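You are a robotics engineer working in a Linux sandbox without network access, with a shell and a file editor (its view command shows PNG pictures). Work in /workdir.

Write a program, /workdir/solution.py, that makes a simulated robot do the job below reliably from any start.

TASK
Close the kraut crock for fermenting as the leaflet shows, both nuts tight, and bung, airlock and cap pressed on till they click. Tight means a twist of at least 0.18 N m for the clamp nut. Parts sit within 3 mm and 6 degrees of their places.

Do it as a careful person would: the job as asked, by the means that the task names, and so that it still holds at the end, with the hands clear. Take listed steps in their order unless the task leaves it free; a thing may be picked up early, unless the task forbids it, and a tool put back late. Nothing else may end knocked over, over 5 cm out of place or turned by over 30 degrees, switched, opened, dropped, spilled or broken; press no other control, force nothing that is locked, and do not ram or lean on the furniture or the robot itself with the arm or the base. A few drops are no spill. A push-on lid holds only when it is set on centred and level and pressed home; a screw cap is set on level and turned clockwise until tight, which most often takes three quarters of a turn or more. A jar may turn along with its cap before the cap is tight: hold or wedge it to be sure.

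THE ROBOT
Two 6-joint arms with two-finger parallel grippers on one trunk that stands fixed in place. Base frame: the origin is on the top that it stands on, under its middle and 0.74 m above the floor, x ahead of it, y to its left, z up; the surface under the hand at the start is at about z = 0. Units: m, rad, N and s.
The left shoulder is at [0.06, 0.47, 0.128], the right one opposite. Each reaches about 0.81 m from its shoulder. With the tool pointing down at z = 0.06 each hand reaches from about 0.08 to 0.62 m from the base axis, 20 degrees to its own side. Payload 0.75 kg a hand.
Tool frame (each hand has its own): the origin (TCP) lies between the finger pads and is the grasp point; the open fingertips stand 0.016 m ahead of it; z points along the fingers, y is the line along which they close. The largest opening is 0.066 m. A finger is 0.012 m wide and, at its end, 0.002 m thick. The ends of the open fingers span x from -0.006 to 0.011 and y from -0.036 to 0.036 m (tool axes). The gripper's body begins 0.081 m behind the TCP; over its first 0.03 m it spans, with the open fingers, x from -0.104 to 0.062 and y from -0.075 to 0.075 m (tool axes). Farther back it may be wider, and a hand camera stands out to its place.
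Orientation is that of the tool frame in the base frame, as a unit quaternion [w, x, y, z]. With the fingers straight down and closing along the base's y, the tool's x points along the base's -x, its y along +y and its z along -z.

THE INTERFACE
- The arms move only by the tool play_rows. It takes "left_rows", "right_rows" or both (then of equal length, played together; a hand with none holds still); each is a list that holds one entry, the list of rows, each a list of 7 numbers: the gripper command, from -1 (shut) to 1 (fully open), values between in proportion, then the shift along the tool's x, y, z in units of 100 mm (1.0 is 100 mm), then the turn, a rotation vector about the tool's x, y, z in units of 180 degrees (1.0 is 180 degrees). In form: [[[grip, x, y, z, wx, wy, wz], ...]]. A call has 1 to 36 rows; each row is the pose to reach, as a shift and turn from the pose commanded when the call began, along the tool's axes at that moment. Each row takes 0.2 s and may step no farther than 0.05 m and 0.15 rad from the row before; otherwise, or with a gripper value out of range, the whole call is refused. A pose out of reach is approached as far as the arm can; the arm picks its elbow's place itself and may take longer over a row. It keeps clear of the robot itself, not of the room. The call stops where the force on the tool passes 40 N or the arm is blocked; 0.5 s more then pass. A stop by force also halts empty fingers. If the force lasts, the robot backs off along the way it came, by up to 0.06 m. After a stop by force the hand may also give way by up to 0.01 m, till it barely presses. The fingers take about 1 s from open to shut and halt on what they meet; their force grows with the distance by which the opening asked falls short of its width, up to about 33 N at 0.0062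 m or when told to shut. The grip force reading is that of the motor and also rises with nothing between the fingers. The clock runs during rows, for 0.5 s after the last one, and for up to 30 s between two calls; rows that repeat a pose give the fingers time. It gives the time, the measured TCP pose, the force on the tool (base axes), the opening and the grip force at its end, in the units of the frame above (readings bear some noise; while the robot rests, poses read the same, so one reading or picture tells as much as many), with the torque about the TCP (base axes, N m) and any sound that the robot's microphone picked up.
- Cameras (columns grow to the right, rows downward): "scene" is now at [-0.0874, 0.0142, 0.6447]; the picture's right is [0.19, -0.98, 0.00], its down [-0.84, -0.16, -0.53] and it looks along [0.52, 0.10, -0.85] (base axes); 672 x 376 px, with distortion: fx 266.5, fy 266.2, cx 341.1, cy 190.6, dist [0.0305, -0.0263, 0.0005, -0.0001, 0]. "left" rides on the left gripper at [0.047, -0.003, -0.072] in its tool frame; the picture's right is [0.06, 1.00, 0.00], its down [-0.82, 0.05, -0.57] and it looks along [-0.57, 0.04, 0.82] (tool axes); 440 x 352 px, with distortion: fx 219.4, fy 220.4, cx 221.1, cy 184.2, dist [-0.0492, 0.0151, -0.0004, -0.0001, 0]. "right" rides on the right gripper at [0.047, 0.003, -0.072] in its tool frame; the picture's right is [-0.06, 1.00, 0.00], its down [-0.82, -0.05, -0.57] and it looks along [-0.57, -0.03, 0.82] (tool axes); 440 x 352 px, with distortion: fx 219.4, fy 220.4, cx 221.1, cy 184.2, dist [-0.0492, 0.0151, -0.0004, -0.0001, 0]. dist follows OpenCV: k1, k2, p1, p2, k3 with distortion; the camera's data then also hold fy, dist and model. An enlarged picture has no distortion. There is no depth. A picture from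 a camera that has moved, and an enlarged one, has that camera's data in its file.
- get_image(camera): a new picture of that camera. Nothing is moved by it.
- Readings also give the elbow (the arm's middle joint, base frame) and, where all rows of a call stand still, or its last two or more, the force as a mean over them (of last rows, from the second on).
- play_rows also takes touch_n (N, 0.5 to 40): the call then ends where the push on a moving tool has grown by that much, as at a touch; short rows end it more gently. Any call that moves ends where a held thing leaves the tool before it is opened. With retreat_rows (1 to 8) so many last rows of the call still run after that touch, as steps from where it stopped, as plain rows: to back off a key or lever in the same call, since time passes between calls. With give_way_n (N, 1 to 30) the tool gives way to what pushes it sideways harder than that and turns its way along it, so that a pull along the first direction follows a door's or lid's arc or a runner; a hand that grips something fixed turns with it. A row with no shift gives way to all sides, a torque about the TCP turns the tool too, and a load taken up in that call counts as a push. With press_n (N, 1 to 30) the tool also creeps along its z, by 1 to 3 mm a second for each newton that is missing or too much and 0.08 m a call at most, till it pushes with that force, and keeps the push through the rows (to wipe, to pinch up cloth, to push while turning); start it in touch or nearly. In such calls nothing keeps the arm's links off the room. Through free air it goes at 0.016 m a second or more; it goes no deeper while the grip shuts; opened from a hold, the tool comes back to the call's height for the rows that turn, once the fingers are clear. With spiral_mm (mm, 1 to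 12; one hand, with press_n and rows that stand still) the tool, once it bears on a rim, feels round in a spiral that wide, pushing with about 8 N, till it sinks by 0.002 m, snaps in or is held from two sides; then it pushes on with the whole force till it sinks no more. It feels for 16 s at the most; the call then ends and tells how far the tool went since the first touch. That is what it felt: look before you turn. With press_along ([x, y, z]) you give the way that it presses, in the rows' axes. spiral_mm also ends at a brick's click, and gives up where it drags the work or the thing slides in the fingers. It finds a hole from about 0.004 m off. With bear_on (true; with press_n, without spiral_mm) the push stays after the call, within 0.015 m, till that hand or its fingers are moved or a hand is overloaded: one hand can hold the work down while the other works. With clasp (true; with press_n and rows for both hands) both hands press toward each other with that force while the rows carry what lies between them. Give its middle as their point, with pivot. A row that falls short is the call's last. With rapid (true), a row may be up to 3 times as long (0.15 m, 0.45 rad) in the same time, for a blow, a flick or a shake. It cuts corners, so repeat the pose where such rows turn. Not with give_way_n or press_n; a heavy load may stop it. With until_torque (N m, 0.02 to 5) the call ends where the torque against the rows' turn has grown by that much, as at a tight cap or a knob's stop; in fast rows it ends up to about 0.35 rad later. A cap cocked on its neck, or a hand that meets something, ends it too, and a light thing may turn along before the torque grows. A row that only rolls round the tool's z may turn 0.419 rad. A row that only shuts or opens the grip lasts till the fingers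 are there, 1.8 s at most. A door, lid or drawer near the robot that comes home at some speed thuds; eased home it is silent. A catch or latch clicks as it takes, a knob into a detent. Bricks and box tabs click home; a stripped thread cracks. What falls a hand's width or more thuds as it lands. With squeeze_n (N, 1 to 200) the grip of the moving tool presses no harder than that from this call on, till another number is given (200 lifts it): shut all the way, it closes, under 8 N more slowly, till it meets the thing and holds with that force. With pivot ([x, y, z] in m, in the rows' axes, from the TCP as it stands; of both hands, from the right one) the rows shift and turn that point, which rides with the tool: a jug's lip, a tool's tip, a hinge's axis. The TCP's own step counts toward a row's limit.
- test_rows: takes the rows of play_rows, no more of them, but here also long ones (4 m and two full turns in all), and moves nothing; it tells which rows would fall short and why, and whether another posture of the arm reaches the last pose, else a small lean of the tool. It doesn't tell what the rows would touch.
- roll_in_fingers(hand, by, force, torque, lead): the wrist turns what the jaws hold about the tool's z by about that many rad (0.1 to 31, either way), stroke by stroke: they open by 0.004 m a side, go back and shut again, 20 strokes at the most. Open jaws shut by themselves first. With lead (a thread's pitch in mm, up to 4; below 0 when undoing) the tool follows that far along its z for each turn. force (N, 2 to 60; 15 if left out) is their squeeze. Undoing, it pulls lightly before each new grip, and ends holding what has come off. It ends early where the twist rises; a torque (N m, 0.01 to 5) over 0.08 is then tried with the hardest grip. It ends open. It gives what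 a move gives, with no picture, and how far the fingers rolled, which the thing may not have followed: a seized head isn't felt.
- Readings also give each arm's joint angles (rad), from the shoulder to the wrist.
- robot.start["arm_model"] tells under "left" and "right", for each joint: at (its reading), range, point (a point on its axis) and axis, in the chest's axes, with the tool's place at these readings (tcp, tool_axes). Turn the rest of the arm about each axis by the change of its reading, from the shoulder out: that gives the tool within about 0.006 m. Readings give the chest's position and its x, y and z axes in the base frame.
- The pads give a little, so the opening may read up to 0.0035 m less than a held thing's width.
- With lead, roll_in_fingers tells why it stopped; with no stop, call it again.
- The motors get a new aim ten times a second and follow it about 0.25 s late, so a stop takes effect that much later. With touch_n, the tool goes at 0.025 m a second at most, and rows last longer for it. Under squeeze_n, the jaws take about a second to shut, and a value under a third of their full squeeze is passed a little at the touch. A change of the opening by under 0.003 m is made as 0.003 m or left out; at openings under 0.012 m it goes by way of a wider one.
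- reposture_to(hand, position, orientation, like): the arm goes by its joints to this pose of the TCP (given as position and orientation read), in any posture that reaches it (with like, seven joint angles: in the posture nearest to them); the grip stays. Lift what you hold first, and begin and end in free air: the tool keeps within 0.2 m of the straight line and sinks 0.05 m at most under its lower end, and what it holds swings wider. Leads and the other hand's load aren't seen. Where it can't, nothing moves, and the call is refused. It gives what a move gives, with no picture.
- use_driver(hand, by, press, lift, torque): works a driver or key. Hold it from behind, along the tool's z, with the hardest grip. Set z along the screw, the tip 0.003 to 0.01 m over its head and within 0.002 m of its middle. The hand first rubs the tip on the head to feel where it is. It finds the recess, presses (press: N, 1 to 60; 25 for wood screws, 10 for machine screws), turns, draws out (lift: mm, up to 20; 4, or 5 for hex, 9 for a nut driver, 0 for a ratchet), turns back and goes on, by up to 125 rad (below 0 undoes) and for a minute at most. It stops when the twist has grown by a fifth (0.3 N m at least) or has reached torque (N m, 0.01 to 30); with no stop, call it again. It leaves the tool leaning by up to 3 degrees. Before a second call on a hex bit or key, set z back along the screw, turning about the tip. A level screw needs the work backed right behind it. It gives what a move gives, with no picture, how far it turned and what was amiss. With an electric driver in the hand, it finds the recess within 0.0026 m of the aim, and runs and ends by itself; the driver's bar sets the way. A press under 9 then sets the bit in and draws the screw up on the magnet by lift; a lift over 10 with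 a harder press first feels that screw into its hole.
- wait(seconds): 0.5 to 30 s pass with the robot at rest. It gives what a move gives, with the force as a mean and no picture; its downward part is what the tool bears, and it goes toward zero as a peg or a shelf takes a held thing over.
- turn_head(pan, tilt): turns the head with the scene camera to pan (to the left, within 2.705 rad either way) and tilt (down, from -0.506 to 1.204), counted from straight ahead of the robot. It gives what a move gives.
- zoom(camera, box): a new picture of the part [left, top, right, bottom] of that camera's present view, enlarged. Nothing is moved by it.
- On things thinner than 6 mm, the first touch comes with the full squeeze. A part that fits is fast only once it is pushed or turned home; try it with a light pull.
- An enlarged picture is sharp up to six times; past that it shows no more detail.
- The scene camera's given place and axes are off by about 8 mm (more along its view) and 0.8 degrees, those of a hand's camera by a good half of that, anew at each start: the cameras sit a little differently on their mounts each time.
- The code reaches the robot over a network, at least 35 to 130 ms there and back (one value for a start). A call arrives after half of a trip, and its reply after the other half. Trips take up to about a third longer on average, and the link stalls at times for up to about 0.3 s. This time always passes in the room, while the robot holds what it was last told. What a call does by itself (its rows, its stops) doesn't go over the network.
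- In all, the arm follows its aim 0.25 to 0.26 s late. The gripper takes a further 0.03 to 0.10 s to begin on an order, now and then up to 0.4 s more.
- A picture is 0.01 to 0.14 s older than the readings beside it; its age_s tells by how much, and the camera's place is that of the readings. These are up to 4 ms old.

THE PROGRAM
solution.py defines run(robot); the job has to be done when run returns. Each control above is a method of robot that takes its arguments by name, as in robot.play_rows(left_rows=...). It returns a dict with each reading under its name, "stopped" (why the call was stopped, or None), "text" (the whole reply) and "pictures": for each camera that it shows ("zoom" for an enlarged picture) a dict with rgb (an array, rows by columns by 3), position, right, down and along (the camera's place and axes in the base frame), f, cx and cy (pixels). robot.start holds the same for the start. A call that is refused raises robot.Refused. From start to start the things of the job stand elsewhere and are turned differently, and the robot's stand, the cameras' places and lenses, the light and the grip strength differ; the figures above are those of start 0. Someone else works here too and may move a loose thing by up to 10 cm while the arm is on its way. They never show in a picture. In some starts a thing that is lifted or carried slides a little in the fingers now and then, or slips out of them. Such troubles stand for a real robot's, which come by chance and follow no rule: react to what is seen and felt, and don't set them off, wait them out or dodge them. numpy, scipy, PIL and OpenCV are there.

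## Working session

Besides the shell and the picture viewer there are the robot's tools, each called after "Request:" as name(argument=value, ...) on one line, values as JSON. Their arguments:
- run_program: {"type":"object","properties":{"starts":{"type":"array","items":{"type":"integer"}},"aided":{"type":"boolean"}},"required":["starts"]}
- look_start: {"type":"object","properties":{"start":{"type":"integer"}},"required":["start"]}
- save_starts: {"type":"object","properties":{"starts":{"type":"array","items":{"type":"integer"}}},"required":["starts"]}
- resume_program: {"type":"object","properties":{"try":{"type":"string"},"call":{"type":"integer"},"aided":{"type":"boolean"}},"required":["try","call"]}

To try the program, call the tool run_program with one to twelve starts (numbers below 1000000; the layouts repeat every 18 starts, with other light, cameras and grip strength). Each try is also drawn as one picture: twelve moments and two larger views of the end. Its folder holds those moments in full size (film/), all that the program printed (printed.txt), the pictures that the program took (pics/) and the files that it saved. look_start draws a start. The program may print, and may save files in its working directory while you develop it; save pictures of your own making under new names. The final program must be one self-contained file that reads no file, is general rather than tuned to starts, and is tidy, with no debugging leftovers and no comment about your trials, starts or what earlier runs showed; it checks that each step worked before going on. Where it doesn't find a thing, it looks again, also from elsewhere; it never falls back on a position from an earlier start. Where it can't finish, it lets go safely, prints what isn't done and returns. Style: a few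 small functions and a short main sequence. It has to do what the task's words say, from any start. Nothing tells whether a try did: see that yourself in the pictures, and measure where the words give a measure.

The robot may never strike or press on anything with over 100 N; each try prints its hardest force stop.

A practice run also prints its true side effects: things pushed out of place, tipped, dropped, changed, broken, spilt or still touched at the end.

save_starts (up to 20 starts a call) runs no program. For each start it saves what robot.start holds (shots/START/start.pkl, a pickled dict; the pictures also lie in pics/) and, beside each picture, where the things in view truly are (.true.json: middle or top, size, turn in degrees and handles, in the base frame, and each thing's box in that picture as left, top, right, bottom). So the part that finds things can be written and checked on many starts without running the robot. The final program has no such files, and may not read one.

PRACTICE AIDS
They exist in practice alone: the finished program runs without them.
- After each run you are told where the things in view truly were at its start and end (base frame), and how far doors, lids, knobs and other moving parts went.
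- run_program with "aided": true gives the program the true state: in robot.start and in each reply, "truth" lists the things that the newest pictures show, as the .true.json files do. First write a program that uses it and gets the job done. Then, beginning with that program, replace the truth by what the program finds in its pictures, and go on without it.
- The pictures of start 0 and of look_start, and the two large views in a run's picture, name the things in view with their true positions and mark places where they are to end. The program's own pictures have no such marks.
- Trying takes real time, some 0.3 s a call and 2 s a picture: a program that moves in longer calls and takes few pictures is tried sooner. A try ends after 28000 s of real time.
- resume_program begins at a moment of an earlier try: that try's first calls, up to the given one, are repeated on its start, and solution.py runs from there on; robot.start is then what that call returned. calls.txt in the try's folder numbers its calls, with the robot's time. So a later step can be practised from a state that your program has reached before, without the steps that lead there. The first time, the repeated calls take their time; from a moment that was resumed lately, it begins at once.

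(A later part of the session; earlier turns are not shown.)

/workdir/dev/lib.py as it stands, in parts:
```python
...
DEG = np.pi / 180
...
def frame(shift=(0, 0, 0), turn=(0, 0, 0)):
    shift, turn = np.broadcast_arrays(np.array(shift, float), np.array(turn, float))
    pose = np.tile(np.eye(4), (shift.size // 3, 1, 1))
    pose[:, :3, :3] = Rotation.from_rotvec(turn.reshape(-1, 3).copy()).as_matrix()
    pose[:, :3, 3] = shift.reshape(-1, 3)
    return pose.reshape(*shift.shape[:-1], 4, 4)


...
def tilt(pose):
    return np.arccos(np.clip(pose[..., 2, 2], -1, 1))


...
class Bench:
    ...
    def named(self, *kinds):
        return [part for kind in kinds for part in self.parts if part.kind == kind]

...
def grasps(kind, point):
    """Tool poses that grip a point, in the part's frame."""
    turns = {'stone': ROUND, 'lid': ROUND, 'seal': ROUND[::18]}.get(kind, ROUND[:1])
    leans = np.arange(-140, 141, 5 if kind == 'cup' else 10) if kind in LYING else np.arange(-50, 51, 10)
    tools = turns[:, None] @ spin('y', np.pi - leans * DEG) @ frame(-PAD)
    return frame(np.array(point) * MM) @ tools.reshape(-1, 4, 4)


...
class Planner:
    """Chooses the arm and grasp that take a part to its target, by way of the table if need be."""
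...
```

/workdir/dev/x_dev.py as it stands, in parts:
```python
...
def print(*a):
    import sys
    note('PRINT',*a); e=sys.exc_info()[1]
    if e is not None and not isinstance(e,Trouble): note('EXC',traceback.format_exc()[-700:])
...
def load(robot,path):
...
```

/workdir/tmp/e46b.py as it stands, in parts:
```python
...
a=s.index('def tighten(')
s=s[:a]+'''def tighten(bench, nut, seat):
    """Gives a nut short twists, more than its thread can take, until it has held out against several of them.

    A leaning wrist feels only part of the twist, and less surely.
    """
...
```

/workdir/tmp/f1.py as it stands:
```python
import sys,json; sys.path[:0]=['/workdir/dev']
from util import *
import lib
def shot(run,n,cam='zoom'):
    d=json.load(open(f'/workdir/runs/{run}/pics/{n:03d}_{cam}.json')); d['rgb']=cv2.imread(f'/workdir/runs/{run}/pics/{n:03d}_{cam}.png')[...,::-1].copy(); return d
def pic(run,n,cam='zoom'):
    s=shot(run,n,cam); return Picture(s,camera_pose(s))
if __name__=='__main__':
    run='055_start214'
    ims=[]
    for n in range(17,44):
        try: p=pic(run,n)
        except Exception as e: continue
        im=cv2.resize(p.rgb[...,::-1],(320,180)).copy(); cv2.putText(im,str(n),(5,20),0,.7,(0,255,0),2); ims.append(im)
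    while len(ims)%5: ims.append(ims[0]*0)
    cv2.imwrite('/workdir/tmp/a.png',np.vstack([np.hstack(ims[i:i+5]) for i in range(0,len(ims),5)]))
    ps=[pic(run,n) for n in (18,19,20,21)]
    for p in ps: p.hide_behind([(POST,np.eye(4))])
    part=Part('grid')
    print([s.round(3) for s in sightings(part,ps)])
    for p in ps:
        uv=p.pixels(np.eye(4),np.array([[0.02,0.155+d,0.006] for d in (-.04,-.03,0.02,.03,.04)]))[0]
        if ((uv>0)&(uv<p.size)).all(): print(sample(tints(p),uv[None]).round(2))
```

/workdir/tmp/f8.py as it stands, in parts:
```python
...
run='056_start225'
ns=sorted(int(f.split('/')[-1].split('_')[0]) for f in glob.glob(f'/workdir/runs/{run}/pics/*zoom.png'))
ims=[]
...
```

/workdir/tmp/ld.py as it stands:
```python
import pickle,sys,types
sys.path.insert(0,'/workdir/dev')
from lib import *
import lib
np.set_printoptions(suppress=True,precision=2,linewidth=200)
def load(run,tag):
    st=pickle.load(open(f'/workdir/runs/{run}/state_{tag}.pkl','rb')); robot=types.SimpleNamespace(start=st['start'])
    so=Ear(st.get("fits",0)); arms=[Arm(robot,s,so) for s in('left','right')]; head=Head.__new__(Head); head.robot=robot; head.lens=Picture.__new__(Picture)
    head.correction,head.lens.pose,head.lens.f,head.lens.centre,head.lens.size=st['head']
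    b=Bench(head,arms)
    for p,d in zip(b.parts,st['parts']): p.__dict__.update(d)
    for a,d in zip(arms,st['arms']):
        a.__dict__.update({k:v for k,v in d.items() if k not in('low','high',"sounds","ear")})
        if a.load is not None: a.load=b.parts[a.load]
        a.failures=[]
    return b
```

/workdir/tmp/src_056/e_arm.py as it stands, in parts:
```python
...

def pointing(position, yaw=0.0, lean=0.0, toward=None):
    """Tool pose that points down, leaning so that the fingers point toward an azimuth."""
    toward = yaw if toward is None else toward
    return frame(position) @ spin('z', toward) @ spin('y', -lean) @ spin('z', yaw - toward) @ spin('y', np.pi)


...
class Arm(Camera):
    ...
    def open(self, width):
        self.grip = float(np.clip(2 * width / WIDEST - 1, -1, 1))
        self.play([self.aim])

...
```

Request:
run_program(starts=[226,227,228,229,230,231,232,233,234,235,236,237], aided=false)

```text
start 226: the program ran to its end; ended at 3177 s after 1737 calls; force stops 0; side effects: none; picture: runs/058_start226/film.png
truly, at the start (base frame, m): kraut crock middle [0.411, 0.154, 0.075], turned 131.0 degrees; pressing grid middle [0.097, 0.207, 0.019], turned -172.0 degrees; weight stone middle [0.47, 0.336, 0.016], turned -143.0 degrees; weight stone middle [0.343, 0.362, 0.016], turned -1.0 degrees; rubber seal middle [0.36, 0.501, 0.004], turned -28.0 degrees; crock lid middle [0.42, -0.137, 0.013], turned -91.0 degrees; airlock bell middle [0.158, -0.359, 0.015], turned 20.0 degrees; clamp nut middle [0.294, -0.119, 0.008], turned -104.0 degrees; clamp nut middle [0.21, 0.124, 0.008], turned 40.0 degrees; rubber bung middle [0.142, -0.063, 0.012], turned 4.0 degrees; airlock cup middle [0.093, -0.141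, 0.017], turned 135.0 degrees; dust cap middle [0.378, -0.304, 0.006], turned -170.0 degrees; airlock holder middle [0.235, -0.07, 0.012], turned -90.0 degrees; kraut crock leaflet middle [0.652, 0.12, 0.133], turned -90.0 degrees
truly, at the end (base frame, m): kraut crock middle [0.41, 0.155, 0.075], turned 129.0 degrees; weight stone middle [0.386, 0.137, 0.094], turned 128.0 degrees; weight stone middle [0.433, 0.174, 0.094], turned -52.0 degrees; rubber seal middle [0.41, 0.155, 0.119], turned -91.0 degrees; crock lid middle [0.41, 0.155, 0.136], turned 128.0 degrees; airlock bell middle [0.41, 0.152, 0.183], turned 139.0 degrees; clamp nut middle [0.36, 0.218, 0.142], turned -112.0 degrees; clamp nut middle [0.46, 0.093, 0.142], turned -9.0 degrees; rubber bung middle [0.41, 0.155, 0.149], turned -167.0 degrees; airlock cup middle [0.41, 0.155, 0.173], turned 56.0 degrees; dust cap middle [0.41, 0.155, 0.2], turned 107.0 degrees
the crock is closed

start 227: the program ran to its end; ended at 3114 s after 1737 calls; force stops 0; side effects: none; picture: runs/058_start227/film.png
truly, at the start (base frame, m): kraut crock middle [0.358, 0.087, 0.075], turned -86.0 degrees; pressing grid middle [0.499, 0.071, 0.019], turned -180.0 degrees; weight stone middle [0.506, 0.396, 0.016], turned 79.0 degrees; weight stone middle [0.526, 0.25, 0.016], turned 139.0 degrees; rubber seal middle [0.301, 0.437, 0.004], turned 153.0 degrees; crock lid middle [0.475, -0.26, 0.013], turned -9.0 degrees; airlock bell middle [0.202, -0.201, 0.015], turned 110.0 degrees; clamp nut middle [0.348, -0.056, 0.008], turned 121.0 degrees; clamp nut middle [0.244, 0.263, 0.008], turned 34.0 degrees; rubber bung middle [0.245, 0.118, 0.012], turned 169.0 degrees; airlock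 cup middle [0.193, -0.387, 0.017], turned 31.0 degrees; dust cap middle [0.093, -0.167, 0.006], turned 165.0 degrees; airlock holder middle [0.285, -0.12, 0.012], turned -90.0 degrees; kraut crock leaflet middle [0.699, 0.032, 0.133], turned -91.0 degrees
truly, at the end (base frame, m): kraut crock middle [0.354, 0.086, 0.075], turned -90.0 degrees; pressing grid middle [0.354, 0.085, 0.094], turned 72.0 degrees; weight stone middle [0.325, 0.086, 0.094], turned 90.0 degrees; weight stone middle [0.384, 0.087, 0.094], turned -90.0 degrees; rubber seal middle [0.354, 0.086, 0.119], turned 94.0 degrees; crock lid middle [0.354, 0.087, 0.136], turned -90.0 degrees; airlock bell middle [0.354, 0.086, 0.183], turned 122.0 degrees; clamp nut middle [0.354, 0.166, 0.142], turned -154.0 degrees; clamp nut middle [0.355, 0.006, 0.142], turned -86.0 degrees; rubber bung middle [0.354, 0.087, 0.149], turned 60.0 degrees; airlock cup middle [0.354, 0.087, 0.173], turned -85.0 degrees; dust cap middle [0.354, 0.087, 0.2], turned -114.0 degrees; airlock holder middle [0.285, -0.12, 0.012], turned -90.0 degrees
trying again: the stone is not where it was
the crock is closed

start 228: the program ran to its end; ended at 2857 s after 1572 calls; force stops 0; side effects: none; picture: runs/058_start228/film.png
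truly, at the start (base frame, m): kraut crock middle [0.412, 0.138, 0.075], turned -11.0 degrees; pressing grid middle [0.083, 0.199, 0.019], turned -97.0 degrees; weight stone middle [0.49, 0.441, 0.016], turned 92.0 degrees; weight stone middle [0.347, 0.294, 0.016], turned -26.0 degrees; rubber seal middle [0.283, 0.512, 0.004], turned -49.0 degrees; crock lid middle [0.449, -0.096, 0.013], turned -85.0 degrees; airlock bell middle [0.213, 0.045, 0.015], turned -145.0 degrees; clamp nut middle [0.113, 0.055, 0.008], turned -85.0 degrees; clamp nut middle [0.229, 0.325, 0.008], turned 134.0 degrees; rubber bung middle [0.223, -0.246, 0.012], turned -101.0 degrees; airlock cup middle [0.228, -0.146, 0.017], turned 107.0 degrees; dust cap middle [0.331, -0.198, 0.006], turned 116.0 degrees; airlock holder middle [0.285, -0.02, 0.012], turned -90.0 degrees; kraut crock leaflet middle [0.663, 0.152, 0.133], turned -97.0 degrees
truly, at the end (base frame, m): kraut crock middle [0.414, 0.141, 0.075], turned -12.0 degrees; weight stone middle [0.419, 0.17, 0.094], turned -11.0 degrees; rubber seal middle [0.415, 0.141, 0.119], turned -112.0 degrees; crock lid middle [0.414, 0.14, 0.136], turned 168.0 degrees; airlock bell middle [0.414, 0.139, 0.183], turned -48.0 degrees; clamp nut middle [0.492, 0.125, 0.142], turned -41.0 degrees; clamp nut middle [0.335, 0.157, 0.142], turned 89.0 degrees; rubber bung middle [0.414, 0.14, 0.148], turned 166.0 degrees; airlock cup middle [0.414, 0.14, 0.173], turned 50.0 degrees; dust cap middle [0.414, 0.14, 0.2], turned 145.0 degrees
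the crock is closed

start 229: the program ran to its end; ended at 3394 s after 1908 calls; force stops 0; side effects: none; picture: runs/058_start229/film.png
truly, at the start (base frame, m): kraut crock middle [0.398, 0.043, 0.075], turned -90.0 degrees; pressing grid middle [0.193, 0.149, 0.019], turned -138.0 degrees; weight stone middle [0.484, 0.233, 0.016], turned 121.0 degrees; weight stone middle [0.456, 0.367, 0.016], turned 156.0 degrees; rubber seal middle [0.268, 0.396, 0.004], turned -8.0 degrees; crock lid middle [0.446, -0.178, 0.013], turned 86.0 degrees; airlock bell middle [0.29, -0.281, 0.015], turned 18.0 degrees; clamp nut middle [0.095, -0.01, 0.008], turned -75.0 degrees; airlock cup middle [0.153, -0.155, 0.017], turned 8.0 degrees; dust cap middle [0.208, -0.325, 0.006], turned 140.0 degrees; airlock holder middle [0.285, -0.12, 0.012], turned -90.0 degrees; kraut crock leaflet middle [0.693, 0.006, 0.133], turned -91.0 degrees
truly, at the end (base frame, m): kraut crock middle [0.4, 0.039, 0.075], turned -90.0 degrees; weight stone middle [0.37, 0.039, 0.094], turned 90.0 degrees; weight stone middle [0.43, 0.039, 0.094], turned -90.0 degrees; rubber seal middle [0.401, 0.038, 0.119], turned -23.0 degrees; crock lid middle [0.4, 0.038, 0.136], turned -89.0 degrees; airlock bell middle [0.4, 0.04, 0.183], turned 108.0 degrees; clamp nut middle [0.401, -0.041, 0.142], turned -76.0 degrees; clamp nut middle [0.4, 0.119, 0.142], turned -77.0 degrees; rubber bung middle [0.4, 0.038, 0.148], turned 143.0 degrees; airlock cup middle [0.4, 0.038, 0.173], turned 59.0 degrees; dust cap middle [0.4, 0.038, 0.2], turned -160.0 degrees; airlock holder middle [0.285, -0.12, 0.012], turned -90.0 degrees
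trying again: the stone is not where it was
trying again: the arm was held up: stopped in row 6 (left hand): the held thing left the tool; the commanded pose is now the measured one
trying again: the stone does not sit right
the crock is closed

start 230: the program ran to its end; ended at 3826 s after 2156 calls; force stops 0; side effects: none; picture: runs/058_start230/film.png
truly, at the start (base frame, m): kraut crock middle [0.37, -0.04, 0.075], turned 20.0 degrees; pressing grid middle [0.092, 0.17, 0.019], turned -104.0 degrees; weight stone middle [0.289, 0.126, 0.016], turned -59.0 degrees; weight stone middle [0.432, 0.128, 0.016], turned -97.0 degrees; rubber seal middle [0.228, 0.386, 0.004], turned 71.0 degrees; crock lid middle [0.343, -0.31, 0.013], turned -108.0 degrees; airlock bell middle [-0.003, -0.298, 0.015], turned -44.0 degrees; clamp nut middle [0.202, 0.051, 0.008], turned -102.0 degrees; clamp nut middle [0.026, -0.248, 0.008], turned -35.0 degrees; rubber bung middle [0.16, -0.005, 0.012], turned 58.0 degrees; airlock cup middle [0.106, -0.19, 0.017], turned 179.0 degrees; dust cap middle [0.112, -0.325, 0.006], turned 119.0 degrees; airlock holder middle [0.185, -0.17, 0.012], turned -90.0 degrees; kraut crock leaflet middle [0.597, -0.018, 0.133], turned -90.0 degrees
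truly, at the end (base frame, m): kraut crock middle [0.374, -0.048, 0.075], turned 12.0 degrees; weight stone middle [0.381, -0.076, 0.094], turned -168.0 degrees; weight stone middle [0.37, -0.018, 0.094], turned 12.0 degrees; rubber seal middle [0.374, -0.047, 0.119], turned -80.0 degrees; crock lid middle [0.374, -0.048, 0.136], turned -169.0 degrees; airlock bell middle [-0.073, -0.231, 0.015], turned -46.0 degrees; clamp nut middle [0.296, -0.064, 0.142], turned -177.0 degrees; clamp nut middle [0.453, -0.032, 0.142], turned 168.0 degrees; rubber bung middle [0.374, -0.048, 0.149], turned -51.0 degrees; airlock cup middle [0.374, -0.048, 0.173], turned 101.0 degrees; dust cap middle [0.112, -0.325, 0.006], turned 119.0 degrees; airlock holder middle [0.185, -0.17, 0.012], turned -90.0 degrees
trying again: the stone does not sit right
trying again: the bell is not where it was
trying again: no way to grip the bell where it seems to be
trying again: the bell is not to be found
trying again: no way to grip the bell where it seems to be
trying again: the bell is not to be found
trying again: no way to grip the bell where it seems to be
trying again: the bell is not to be found
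trying again: no way to grip the bell where it seems to be
trying again: the bell is not to be found
trying again: no way to grip the bell where it seems to be
trying again: the bell is not to be found
trying again: no way to grip the bell where it seems to be
not done: set the bell in, check the airlock, press the cap on

start 231: the program ran to its end; ended at 2885 s after 1569 calls; force stops 0; side effects: none; picture: runs/058_start231/film.png
truly, at the start (base frame, m): kraut crock middle [0.381, -0.014, 0.075], turned -97.0 degrees; pressing grid middle [0.136, 0.048, 0.019], turned 15.0 degrees; weight stone middle [0.353, 0.156, 0.016], turned 83.0 degrees; weight stone middle [0.504, 0.159, 0.016], turned 49.0 degrees; rubber seal middle [0.424, 0.361, 0.004], turned -63.0 degrees; crock lid middle [0.482, -0.233, 0.013], turned 89.0 degrees; airlock bell middle [0.097, -0.239, 0.015], turned 100.0 degrees; clamp nut middle [0.257, -0.105, 0.008], turned -55.0 degrees; clamp nut middle [0.11, -0.291, 0.008], turned 43.0 degrees; rubber bung middle [0.242, -0.012, 0.012], turned 0.0 degrees; airlock cup middle [0.422, -0.432, 0.017], turned -150.0 degrees; dust cap middle [0.263, -0.346, 0.006], turned -122.0 degrees; airlock holder middle [0.285, -0.22, 0.012], turned -90.0 degrees; kraut crock leaflet middle [0.701, -0.04, 0.133], turned -90.0 degrees
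truly, at the end (base frame, m): kraut crock middle [0.382, -0.011, 0.075], turned -98.0 degrees; weight stone middle [0.411, -0.013, 0.094], turned -98.0 degrees; weight stone middle [0.354, -0.008, 0.094], turned 82.0 degrees; rubber seal middle [0.383, -0.011, 0.119], turned -42.0 degrees; crock lid middle [0.383, -0.01, 0.136], turned 82.0 degrees; airlock bell middle [0.383, -0.01, 0.183], turned 75.0 degrees; clamp nut middle [0.393, 0.068, 0.142], turned 172.0 degrees; clamp nut middle [0.371, -0.09, 0.142], turned -28.0 degrees; rubber bung middle [0.383, -0.01, 0.149], turned 32.0 degrees; airlock cup middle [0.383, -0.01, 0.173], turned -71.0 degrees; dust cap middle [0.383, -0.01, 0.2], turned -89.0 degrees; airlock holder middle [0.285, -0.22, 0.012], turned -90.0 degrees
trying again: the arm was held up: stopped in row 6 (right hand): the held thing left the tool; the commanded pose is now the measured one
the crock is closed

start 232: the program ran to its end; ended at 3081 s after 1764 calls; force stops 0; side effects: none; picture: runs/058_start232/film.png
truly, at the start (base frame, m): kraut crock middle [0.379, -0.094, 0.075], turned -97.0 degrees; pressing grid middle [0.02, 0.155, 0.019], turned 22.0 degrees; weight stone middle [0.297, 0.088, 0.016], turned 149.0 degrees; weight stone middle [0.403, 0.272, 0.016], turned 161.0 degrees; rubber seal middle [0.207, 0.346, 0.004], turned 128.0 degrees; crock lid middle [0.308, -0.35, 0.013], turned -84.0 degrees; airlock bell middle [0.027, -0.227, 0.015], turned 44.0 degrees; clamp nut middle [0.389, 0.114, 0.008], turned -89.0 degrees; clamp nut middle [0.137, -0.105, 0.008], turned 127.0 degrees; rubber bung middle [0.135, -0.254, 0.012], turned 107.0 degrees; airlock cup middle [0.148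, 0.004, 0.017], turned 100.0 degrees; dust cap middle [0.179, -0.395, 0.006], turned 153.0 degrees; airlock holder middle [0.185, -0.22, 0.012], turned -90.0 degrees
truly, at the end (base frame, m): kraut crock middle [0.375, -0.093, 0.075], turned -95.0 degrees; weight stone middle [0.405, -0.095, 0.094], turned -95.0 degrees; weight stone middle [0.346, -0.089, 0.094], turned 85.0 degrees; rubber seal middle [0.376, -0.094, 0.119], turned -62.0 degrees; crock lid middle [0.376, -0.092, 0.136], turned 85.0 degrees; airlock bell middle [0.377, -0.093, 0.183], turned -39.0 degrees; clamp nut middle [0.382, -0.013, 0.142], turned -177.0 degrees; clamp nut middle [0.368, -0.173, 0.142], turned 131.0 degrees; rubber bung middle [0.376, -0.092, 0.149], turned 43.0 degrees; airlock cup middle [0.376, -0.092, 0.173], turned 86.0 degrees; dust cap middle [0.376, -0.092, 0.2], turned 47.0 degrees; airlock holder middle [0.185, -0.22, 0.012], turned -90.0 degrees
trying again: the stone is not where it was
trying again: the arm was held up: stopped in row 6 (right hand): the held thing left the tool; the commanded pose is now the measured one
trying again: the arm was held up: stopped in row 6 (left hand): the held thing left the tool; the commanded pose is now the measured one
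the crock is closed

start 233: the program ran to its end; ended at 2848 s after 1528 calls; force stops 0; side effects: none; picture: runs/058_start233/film.png
truly, at the start (base frame, m): kraut crock middle [0.316, 0.018, 0.075], turned -88.0 degrees; pressing grid middle [0.16, 0.068, 0.019], turned 104.0 degrees; weight stone middle [0.163, 0.331, 0.016], turned 140.0 degrees; weight stone middle [0.469, 0.154, 0.016], turned 51.0 degrees; rubber seal middle [0.441, 0.334, 0.004], turned -132.0 degrees; crock lid middle [0.412, -0.282, 0.013], turned 169.0 degrees; airlock bell middle [0.489, -0.041, 0.015], turned 92.0 degrees; clamp nut middle [0.158, -0.109, 0.008], turned 108.0 degrees; clamp nut middle [0.25, -0.273, 0.008], turned 26.0 degrees; rubber bung middle [0.375, -0.135, 0.012], turned 33.0 degrees; airlock cup middle [0.139, -0.367, 0.017], turned 3.0 degrees; dust cap middle [0.403, -0.428, 0.006], turned -130.0 degrees; kraut crock leaflet middle [0.639, -0.043, 0.133], turned -90.0 degrees; airlock holder middle [0.235, -0.17, 0.012], turned -90.0 degrees
truly, at the end (base frame, m): kraut crock middle [0.316, 0.018, 0.075], turned -86.0 degrees; weight stone middle [0.347, 0.019, 0.094], turned -86.0 degrees; weight stone middle [0.288, 0.014, 0.094], turned 93.0 degrees; rubber seal middle [0.316, 0.017, 0.119], turned -163.0 degrees; crock lid middle [0.317, 0.019, 0.136], turned -86.0 degrees; airlock bell middle [0.317, 0.018, 0.183], turned 136.0 degrees; clamp nut middle [0.321, -0.062, 0.142], turned 71.0 degrees; clamp nut middle [0.311, 0.097, 0.142], turned -63.0 degrees; rubber bung middle [0.317, 0.019, 0.149], turned 57.0 degrees; airlock cup middle [0.317, 0.019, 0.173], turned -90.0 degrees; dust cap middle [0.317,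 0.019, 0.2], turned -56.0 degrees; airlock holder middle [0.235, -0.17, 0.012], turned -90.0 degrees
trying again: the grid is not where it was
the crock is closed

start 234: the program ran to its end; ended at 1255 s after 808 calls; force stops 0; side effects: none; picture: runs/058_start234/film.png
truly, at the start (base frame, m): kraut crock middle [0.299, 0.114, 0.075], turned -105.0 degrees; pressing grid middle [0.235, 0.333, 0.019], turned 171.0 degrees; weight stone middle [0.457, 0.386, 0.016], turned -103.0 degrees; weight stone middle [0.472, 0.165, 0.016], turned 37.0 degrees; rubber seal middle [0.405, 0.564, 0.004], turned 166.0 degrees; crock lid middle [0.376, -0.151, 0.013], turned -91.0 degrees; airlock bell middle [0.497, 0.054, 0.015], turned -60.0 degrees; clamp nut middle [0.069, 0.177, 0.008], turned -13.0 degrees; clamp nut middle [0.422, 0.051, 0.008], turned 4.0 degrees; rubber bung middle [0.267, -0.229, 0.012], turned -174.0 degrees; airlock cup middle [0.155, 0.061, 0.017], turned -36.0 degrees; dust cap middle [0.149, -0.288, 0.006], turned -39.0 degrees; airlock holder middle [0.235, -0.07, 0.012], turned -90.0 degrees; kraut crock leaflet middle [0.644, 0.1, 0.133], turned -90.0 degrees
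truly, at the end (base frame, m): kraut crock middle [0.302, 0.116, 0.075], turned -108.0 degrees; pressing grid middle [0.302, 0.116, 0.094], turned -106.0 degrees; weight stone middle [0.275, 0.128, 0.094], turned 71.0 degrees; weight stone middle [0.329, 0.11, 0.094], turned -107.0 degrees; rubber seal middle [0.302, 0.117, 0.119], turned -57.0 degrees; crock lid middle [0.302, 0.117, 0.136], turned -108.0 degrees; airlock bell middle [0.497, 0.054, 0.015], turned -60.0 degrees; clamp nut middle [0.326, 0.193, 0.148], turned -133.0 degrees; clamp nut middle [0.422, 0.051, 0.008], turned 4.0 degrees; rubber bung middle [0.267, -0.229, 0.012], turned -174.0 degrees; airlock cup middle [0.155, 0.061, 0.017], turned -36.0 degrees; dust cap middle [0.149, -0.288, 0.006], turned -39.0 degrees
trying again: missed the seal
trying again: the arm was held up: stopped in row 3 (left hand): the held thing left the tool; the commanded pose is now the measured one
trying again: missed the seal
trying again: missed the seal
trying again: the arm was held up: stopped in row 14 (left hand): the held thing left the tool; the commanded pose is now the measured one
trying again: missed the nut
trying again: the arm was held up: stopped in row 9 (left hand): the held thing left the tool; the commanded pose is now the measured one
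trying again: missed the nut
trying again: the arm was held up: stopped in row 3 (left hand): the held thing left the tool; the commanded pose is now the measured one
trying again: the arm was held up: stopped in row 1 (left hand): the held thing left the tool; the commanded pose is now the measured one
trying again: the arm was held up: stopped in row 5 (left hand): the held thing left the tool; the commanded pose is now the measured one
trying again: missed the nut
trying again: the nut is not on its stud
trying again: missed the nut
trying again: missed the nut
trying again: missed the nut
not done: start the first nut, run the second nut down, run the first nut down, tighten the first nut, tighten the second nut, check the first nut, press the bung in, press the airlock in, set the bell in, check the airlock, press the cap on

start 235: the program ran to its end; ended at 3196 s after 1751 calls; force stops 0; side effects: none; picture: runs/058_start235/film.png
truly, at the start (base frame, m): kraut crock middle [0.461, 0.095, 0.075], turned 88.0 degrees; pressing grid middle [0.232, 0.26, 0.019], turned 97.0 degrees; weight stone middle [0.35, 0.167, 0.016], turned -88.0 degrees; weight stone middle [0.422, 0.331, 0.016], turned 18.0 degrees; rubber seal middle [0.333, 0.573, 0.004], turned -20.0 degrees; crock lid middle [0.472, -0.156, 0.013], turned 90.0 degrees; airlock bell middle [0.345, -0.22, 0.015], turned -108.0 degrees; clamp nut middle [0.568, 0.203, 0.008], turned -91.0 degrees; clamp nut middle [0.153, 0.05, 0.008], turned 45.0 degrees; rubber bung middle [0.245, 0.108, 0.012], turned 124.0 degrees; airlock cup middle [0.308, -0.149, 0.017], turned 40.0 degrees; dust cap middle [0.187, -0.159, 0.006], turned 2.0 degrees; airlock holder middle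 [0.285, -0.02, 0.012], turned -90.0 degrees; kraut crock leaflet middle [0.699, 0.153, 0.133], turned -91.0 degrees
truly, at the end (base frame, m): kraut crock middle [0.458, 0.094, 0.075], turned 87.0 degrees; pressing grid middle [0.458, 0.094, 0.094], turned -56.0 degrees; weight stone middle [0.428, 0.095, 0.094], turned 87.0 degrees; weight stone middle [0.487, 0.092, 0.094], turned -94.0 degrees; rubber seal middle [0.459, 0.094, 0.119], turned -17.0 degrees; crock lid middle [0.458, 0.094, 0.136], turned -94.0 degrees; airlock bell middle [0.458, 0.092, 0.183], turned -158.0 degrees; clamp nut middle [0.453, 0.014, 0.142], turned -139.0 degrees; clamp nut middle [0.463, 0.174, 0.142], turned 100.0 degrees; rubber bung middle [0.458, 0.094, 0.149], turned 110.0 degrees; airlock cup middle [0.458, 0.094, 0.173], turned 65.0 degrees; dust cap middle [0.458, 0.094, 0.2], turned -70.0 degrees
the crock is closed

start 236: the program ran to its end; ended at 2794 s after 1603 calls; force stops 0; side effects: none; picture: runs/058_start236/film.png
truly, at the start (base frame, m): kraut crock middle [0.365, 0.05, 0.075], turned -90.0 degrees; pressing grid middle [0.107, 0.156, 0.019], turned 27.0 degrees; weight stone middle [0.409, 0.253, 0.016], turned -79.0 degrees; weight stone middle [0.306, 0.223, 0.016], turned -101.0 degrees; rubber seal middle [0.479, 0.481, 0.004], turned 24.0 degrees; crock lid middle [0.466, -0.273, 0.013], turned -108.0 degrees; airlock bell middle [0.188, -0.074, 0.015], turned 55.0 degrees; clamp nut middle [0.554, 0.221, 0.008], turned -30.0 degrees; clamp nut middle [0.476, 0.164, 0.008], turned 98.0 degrees; rubber bung middle [0.33, -0.249, 0.012], turned 12.0 degrees; airlock cup middle [0.527, -0.106, 0.017], turned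 140.0 degrees; dust cap middle [0.282, -0.421, 0.006], turned 138.0 degrees; airlock holder middle [0.285, -0.12, 0.012], turned -90.0 degrees; kraut crock leaflet middle [0.694, 0.05, 0.133], turned -90.0 degrees
truly, at the end (base frame, m): kraut crock middle [0.364, 0.049, 0.075], turned -92.0 degrees; weight stone middle [0.335, 0.049, 0.094], turned 88.0 degrees; weight stone middle [0.394, 0.047, 0.094], turned -92.0 degrees; rubber seal middle [0.365, 0.048, 0.119], turned -25.0 degrees; crock lid middle [0.365, 0.048, 0.136], turned 88.0 degrees; airlock bell middle [0.364, 0.048, 0.183], turned 122.0 degrees; clamp nut middle [0.367, 0.129, 0.142], turned 25.0 degrees; clamp nut middle [0.361, -0.031, 0.142], turned -171.0 degrees; rubber bung middle [0.365, 0.047, 0.148], turned 108.0 degrees; airlock cup middle [0.365, 0.047, 0.173], turned -88.0 degrees; dust cap middle [0.365, 0.047, 0.2], turned 108.0 degrees; airlock holder middle [0.285, -0.12, 0.012], turned -90.0 degrees
trying again: the nut is not where it was
the crock is closed

start 237: the program ran to its end; ended at 3174 s after 1733 calls; force stops 1, the hardest at 42 N; side effects: none; picture: runs/058_start237/film.png
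truly, at the start (base frame, m): kraut crock middle [0.403, 0.069, 0.075], turned -97.0 degrees; pressing grid middle [0.195, 0.205, 0.019], turned 172.0 degrees; weight stone middle [0.527, 0.113, 0.016], turned 83.0 degrees; weight stone middle [0.228, 0.357, 0.016], turned 69.0 degrees; rubber seal middle [0.476, 0.409, 0.004], turned -87.0 degrees; crock lid middle [0.434, -0.217, 0.013], turned 85.0 degrees; airlock bell middle [0.154, -0.252, 0.015], turned -23.0 degrees; clamp nut middle [0.088, -0.082, 0.008], turned -64.0 degrees; clamp nut middle [0.244, -0.011, 0.008], turned -121.0 degrees; rubber bung middle [0.248, -0.343, 0.012], turned 110.0 degrees; airlock cup middle [0.157, -0.074, 0.017], turned -136.0 degrees; dust cap middle [0.249, -0.227, 0.006], turned -59.0 degrees; airlock holder middle [0.285, -0.12, 0.012], turned -90.0 degrees
truly, at the end (base frame, m): kraut crock middle [0.407, 0.066, 0.075], turned -92.0 degrees; pressing grid middle [0.408, 0.064, 0.094], turned 171.0 degrees; weight stone middle [0.436, 0.064, 0.094], turned -92.0 degrees; weight stone middle [0.378, 0.067, 0.094], turned 88.0 degrees; rubber seal middle [0.408, 0.066, 0.119], turned -51.0 degrees; crock lid middle [0.407, 0.066, 0.136], turned 88.0 degrees; airlock bell middle [0.407, 0.064, 0.183], turned 14.0 degrees; clamp nut middle [0.404, -0.014, 0.142], turned 138.0 degrees; clamp nut middle [0.41, 0.146, 0.142], turned -138.0 degrees; rubber bung middle [0.407, 0.066, 0.149], turned -150.0 degrees; airlock cup middle [0.407, 0.066, 0.173], turned 66.0 degrees; dust cap middle [0.407, 0.066, 0.2], turned 50.0 degrees; airlock holder middle [0.285, -0.12, 0.012], turned -90.0 degrees
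trying again: the arm was held up: stopped in row 2 (left hand): the force on the tool passed its limit at 42 N (the readings are from after the stop); the commanded pose is now the measured one
the crock is closed
```

```bash
cd /workdir; cat > tmp/f9.py <<'E'
import sys; sys.path[:0]=['/workdir/tmp']
from f1 import *
run='058_start234'
ns=sorted(int(f.split('/')[-1].split('_')[0]) for f in glob.glob(f'/workdir/runs/{run}/pics/*zoom.png'))
hs=[n for n in ns if json.load(open(f'/workdir/runs/{run}/pics/{n:03d}_zoom.json'))['position'][2]<.4]
sel=hs[:2]+hs[-46:]
ims=[]
for n in sel:
    s=shot(run,n); im=cv2.resize(s['rgb'][...,::-1],(240,192)).copy(); im=(255*(im/255.)**.7).astype(np.uint8); cv2.putText(im,str(n),(5,20),0,.7,(0,255,0),2); ims.append(im)
cv2.imwrite('/workdir/tmp/a.png',np.vstack([np.hstack(ims[i:i+8]) for i in range(0,len(ims),8)]))
E
python3 tmp/f9.py; cat src/i_nuts.py; sed -n '/def calibrate_joints/,$p' src/e_arm.py
```

```text
# ---------------------------------------------------------------- the nuts

TURN = 2 * np.pi
FREE_TURNS, ALL_TURNS = 5.9, 6.35
TIGHT, WRIST_DRAG = 0.18, 0.05
NUT_GRIP = up(0.0105)


def reach_nut(bench, nut, seat, wanted):
    """Takes a hand over the nut. Gives it and the tool poses (nut's frame) of its best clockwise stroke, up to a length."""
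    nut.pose = seat.pose @ up(nut.pose[2, 3] - seat.pose[2, 3])
    terrain, leans = Terrain(bench.bodies([nut])), np.arange(-45, 46, 5) * DEG
    pads = PAD * np.where(leans[:, None] == 0, (0, 1, 1), 1)
    tools = ROUND[::-1, None] @ NUT_GRIP @ spin('y', np.pi - leans) @ frame(-pads)
    costs = np.array([reach_costs(arm, nut.pose @ tools, terrain, HANDLES['nut'], 0.02) for arm in bench.arms])
    windows = (np.arange(36)[:, None] + np.arange(wanted // 10 + 1)) % 36
    extra = np.minimum(costs - 3 * leans ** 2, 9)[:, windows]
    lengths = (extra < max(1.2, extra[:, :, :4].max(2).min() + 0.3)).cumprod(2).sum(2)
    if extra[:, :, :4].max(2).min() > 8:
        raise Trouble('no room to turn the nut')
    merits = (lengths - 1) * np.exp(-abs(leans) / 0.35 - 0.3 * extra[:, :, :4].mean(2))
    side, first, lean = np.unravel_index(merits.argmax(), merits.shape)
    arm, stroke = bench.arms[side], tools[windows[first, :lengths[side, first, lean]], lean]
    approach(bench, arm, up(0.02) @ nut.pose @ stroke[0], HANDLES['nut'].opening)
    return arm, stroke


def upright(tool):
    return tilt(tool) > np.pi - 0.06


def sweep(arm, axis, angle, shift=(0, 0, 0), **options):
    """Turns the hand about an upright axis, with a shift; an upright hand only rolls. Gives the torque then felt."""
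    shares = np.linspace(0, 1, int(abs(angle) / 0.17) + 2)
    path = arm.joints_for(frame(np.outer(shares, shift)) @ axis @ spin('z', shares * angle) @ inv(axis) @ arm.tool)
    if upright(arm.tool):
        path = arm.q + np.outer(shares, -angle * np.eye(6)[5])
    done = arm.follow(arm.between([*path, path[-1], path[-1]], 1.1), free=False, **options)
    return -arm.forward(arm.q)[:3, 2] @ arm.reply[arm.side + '_moment'] if done else np.inf


def find_nut(bench, arm, nut, seat):
    """Measures how high the nut stands over its seat at the foot of the stud (mm)."""
    pose, seated = sight(bench, arm, nut, seat)
    aside, above, turned = misfit(nut, pose, seated)
    if aside > 2.5 or turned > 10:
        if above > -1.5 and nut.pose[2, 3] > seated[2, 3] - 1.5 * MM:
            nut.pose, nut.fitted, nut.turns = pose, False, 0
            raise Trouble('the nut is not on its stud')
        above = (nut.pose[2, 3] - seated[2, 3]) / MM
    nut.pose = seated @ up(above * MM)
    return (nut.pose[2, 3] - LID_TOP) / MM


def turn_nut(arm, nut, stroke, angles, home, **options):
    """Grips the nut, turns it clockwise by one angle after another, and lets go. Gives the torques felt.

    The hand draws toward the nut's home meanwhile, so that many strokes don't walk the crock across the table.
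    """
    start = nut.pose @ stroke[0]
    arm.settle(start, 0.6, (inv(stroke[0]) @ NUT_GRIP)[:3, 3])
    arm.close(200)
    if not holds(arm, nut):
        raise Trouble('missed the nut')
    back = np.clip(0.35 * (home - nut.middle)[:2], -0.006, 0.006) / len(angles)
    torques = [sweep(arm, nut.pose, -angle, (*back, -angle / TURN * MM), **options) for angle in angles]
    turn = inv(nut.pose) @ arm.tool @ inv(start) @ nut.pose
    angle = (0.3 - np.arctan2(turn[1, 0], turn[0, 0])) % TURN - 0.3
    nut.turns += max(angle, 0.1) / TURN
    arm.relax()
    arm.open(HANDLES['nut'].opening * MM)
    arm.line(up(0.004 if upright(start) else 0.01) @ arm.tool)
    if np.isinf(torques).any():
        arm.anchor(arm.aim)
    sweep(arm, nut.pose, angle)
    return torques


def run_down(bench, nut, seat, spare):
    """Sets a nut on its stud and turns it down to some spare turns short of the lid, which so stays level."""
    if not nut.fitted:
        set_in(bench, nut, seat)
    arm, stroke = reach_nut(bench, nut, seat, 310)
    home, longest = nut.middle, (len(stroke) - 1) * 10 * DEG
    for _ in range(90):
        left = max(FREE_TURNS - nut.turns, find_nut(bench, arm, nut, seat) - 2.2) - spare
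        if left < 0.03 or nut.turns > 10:
            break
        turn_nut(arm, nut, stroke, [min(left * TURN, longest)], home, until_torque=0.3)
    arm.line(up(0.02) @ arm.tool)
    if left > 0.5:
        nut.turns = 3
        raise Trouble('the nut does not go down')


def tighten(bench, nut, seat):
    """Gives a nut short twists, more than its thread can take, until it has held out against several of them.

    A leaning wrist feels only part of the twist, and less surely.
    """
    arm, stroke = reach_nut(bench, nut, seat, 30)
    home, lean, held_out = nut.middle, np.pi - tilt(stroke[0]), 0
    for _ in range(30):
        find_nut(bench, arm, nut, seat)
        held_out += max(turn_nut(arm, nut, stroke, [8 * DEG] * 2, home)) > (TIGHT + WRIST_DRAG) * np.cos(lean) ** 2
        if held_out >= 3 + lean // (12 * DEG) and nut.turns > ALL_TURNS:
            break
    arm.line(up(0.02) @ arm.tool)
    if held_out < 3:
        raise Trouble('the nut does not get tight')


    def calibrate_joints(self, picture, landmarks):
        """Adds where the landmarks show the camera to be, and solves for the joints' offsets anew."""
        def seen_from(x):
            return [(shape, picture.pose @ inv(picture.pose @ nudge(x)) @ pose) for shape, pose in landmarks]

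        rolls = np.outer(np.arange(-8, 9, 2) * DEG, np.eye(6)[5])
        best, (du, dv) = search(picture, [seen_from(x) for x in rolls], 42 if len(self.sightings) < 3 else 14)
        start = rolls[best] + np.array([0, 0, 0, dv, -du, 0]) * 0.85 / picture.f
        result = fit([picture], lambda x: [seen_from(x)], spread(15, 4), (12, 10, 8, 5, 3, 2, 2), start)
        if result.quality() < 0.5 or result.matched.sum() < 60:
            return
        weights = np.linalg.cholesky(inv(9 * result.covariance + np.diag(spread(0.7, 0.2) ** 2))).T
        self.sightings.append((self.q, inv(picture.pose @ nudge(result.x)), weights))
        qs, measured, weights = map(np.array, zip(*self.sightings))
        prior, sigma = np.r_[np.zeros(12), self.mount_error], np.r_[[2 * DEG] * 6, spread([10, 10, 2], [0.3, 0.3, 1]), spread(1, 0.3)]

        def misfit(errors):
            seen = weights @ twist(measured @ self.camera_at(qs, errors))[..., None]
            return np.r_[seen.ravel(), (errors - prior) / sigma]

        self.errors = least_squares(misfit, self.errors, x_scale=sigma, loss='soft_l1', f_scale=2).x
```

View /workdir/tmp/a.png

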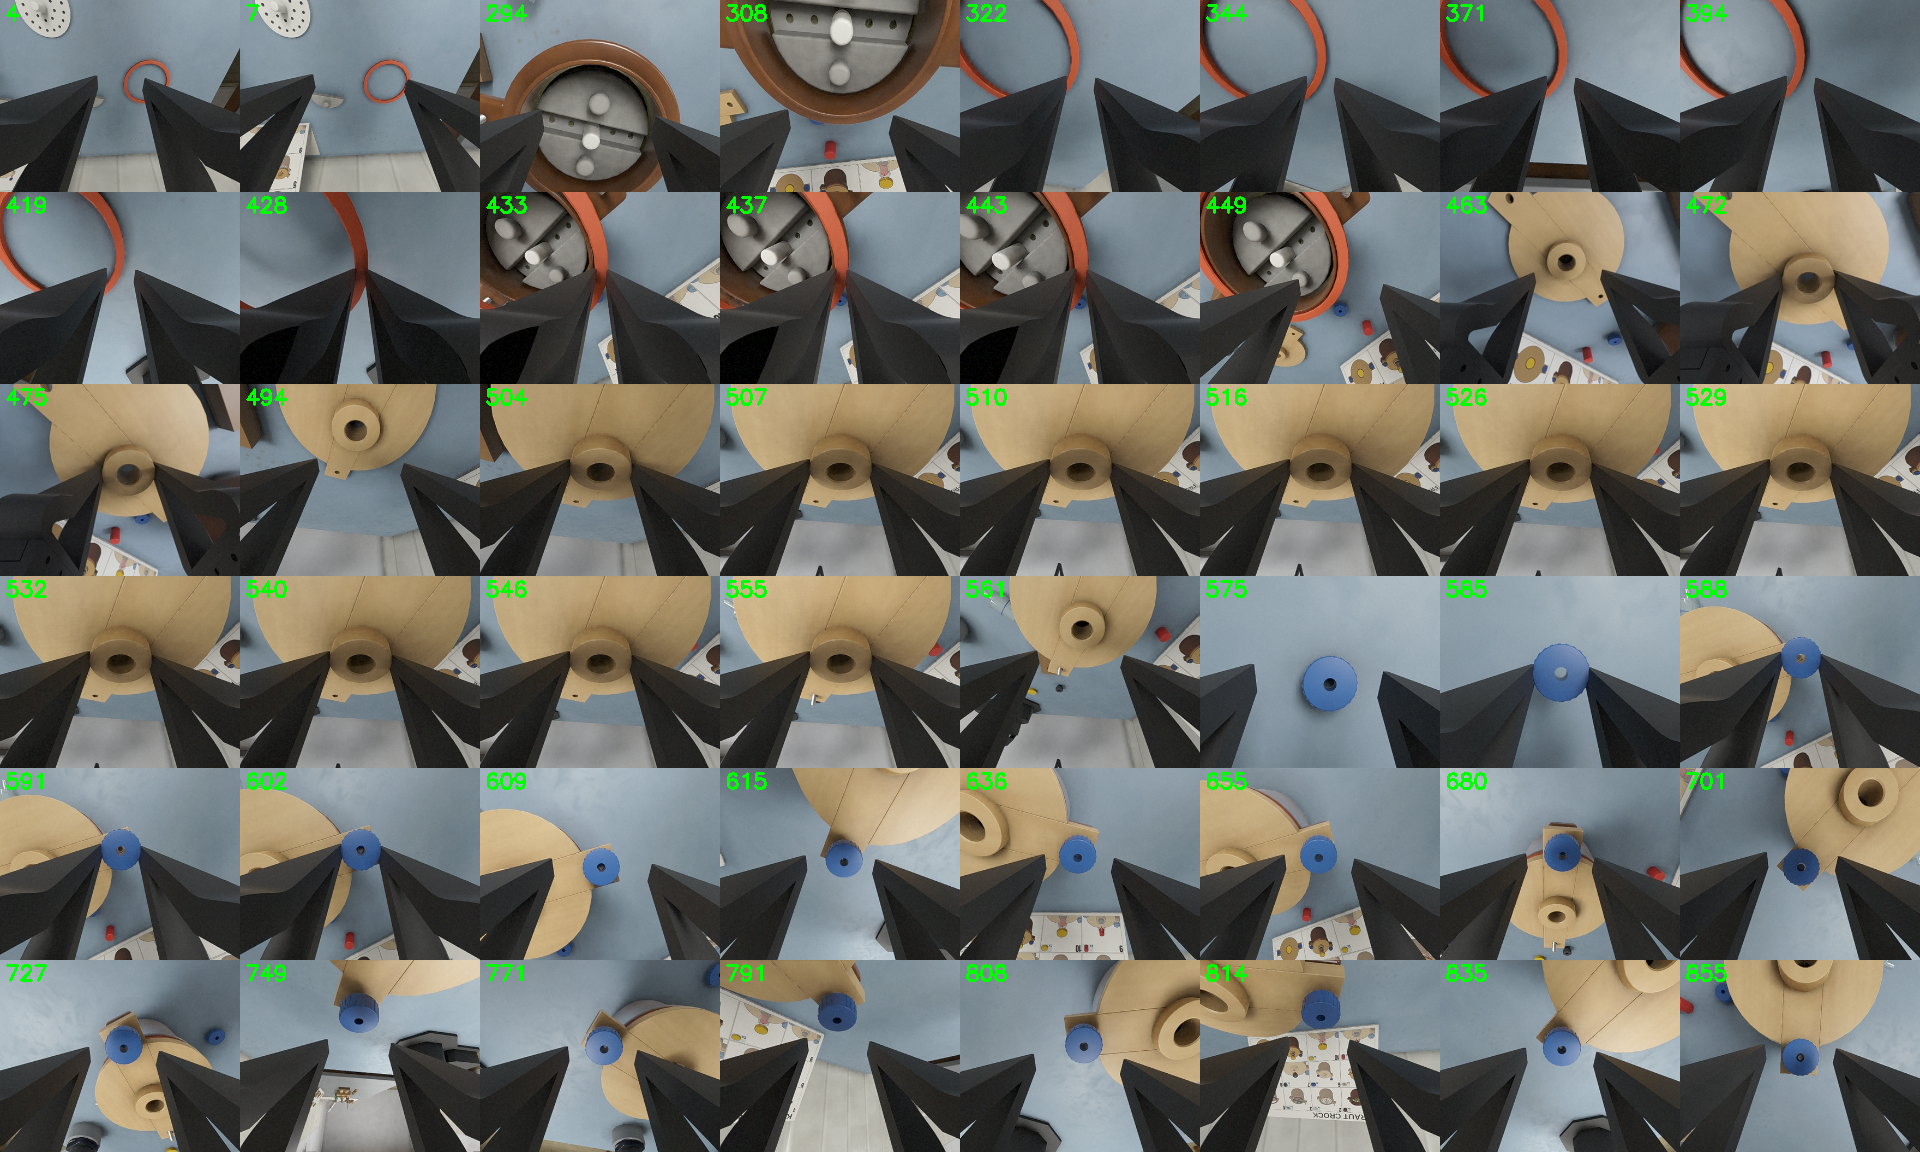

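```bash
cd /workdir && cat > tmp/f10.py <<'E'
import sys; sys.path[:0]=['/workdir/tmp']
from f1 import *
from ld import load
import lib
b=load('054_start194','ready')
for p_ in b.parts:
    if p_.kind not in('holder','cap','bell','crock','leaflet'): p_.pose=None
bell=b.named('bell')[0]; bell.pose=frame((-.073,-.231,0))
for a in b.arms: a.errors[:]=0
for st in (51,61,71,81):
    lib.STEEPEST=st*DEG
    pl=Planner(b,bell); c=pl.picking; i=np.unravel_index(c.argmin(),c.shape)
    print(st,c.min(),i,180-tilt(pl.grasps[i[2]])/DEG)
print(b.arms[1].hand, b.head.robot.start['arm_model']['right']['range'])
E
python3 tmp/f10.py
```

```text
51 inf (np.int64(0), np.int64(0), np.int64(0)) 139.99999999999997
61 inf (np.int64(0), np.int64(0), np.int64(0)) 139.99999999999997
71 inf (np.int64(0), np.int64(0), np.int64(0)) 139.99999999999997
81 inf (np.int64(0), np.int64(0), np.int64(0)) 139.99999999999997
0.19971544757479326 [[-3.05433, 3.05433], [-1.81514, 1.22173], [0.0, 0.0], [0.03491, 3.10669], [-3.05433, 3.05433], [-1.8326, 2.19911], [-3.05433, 3.05433]]
```

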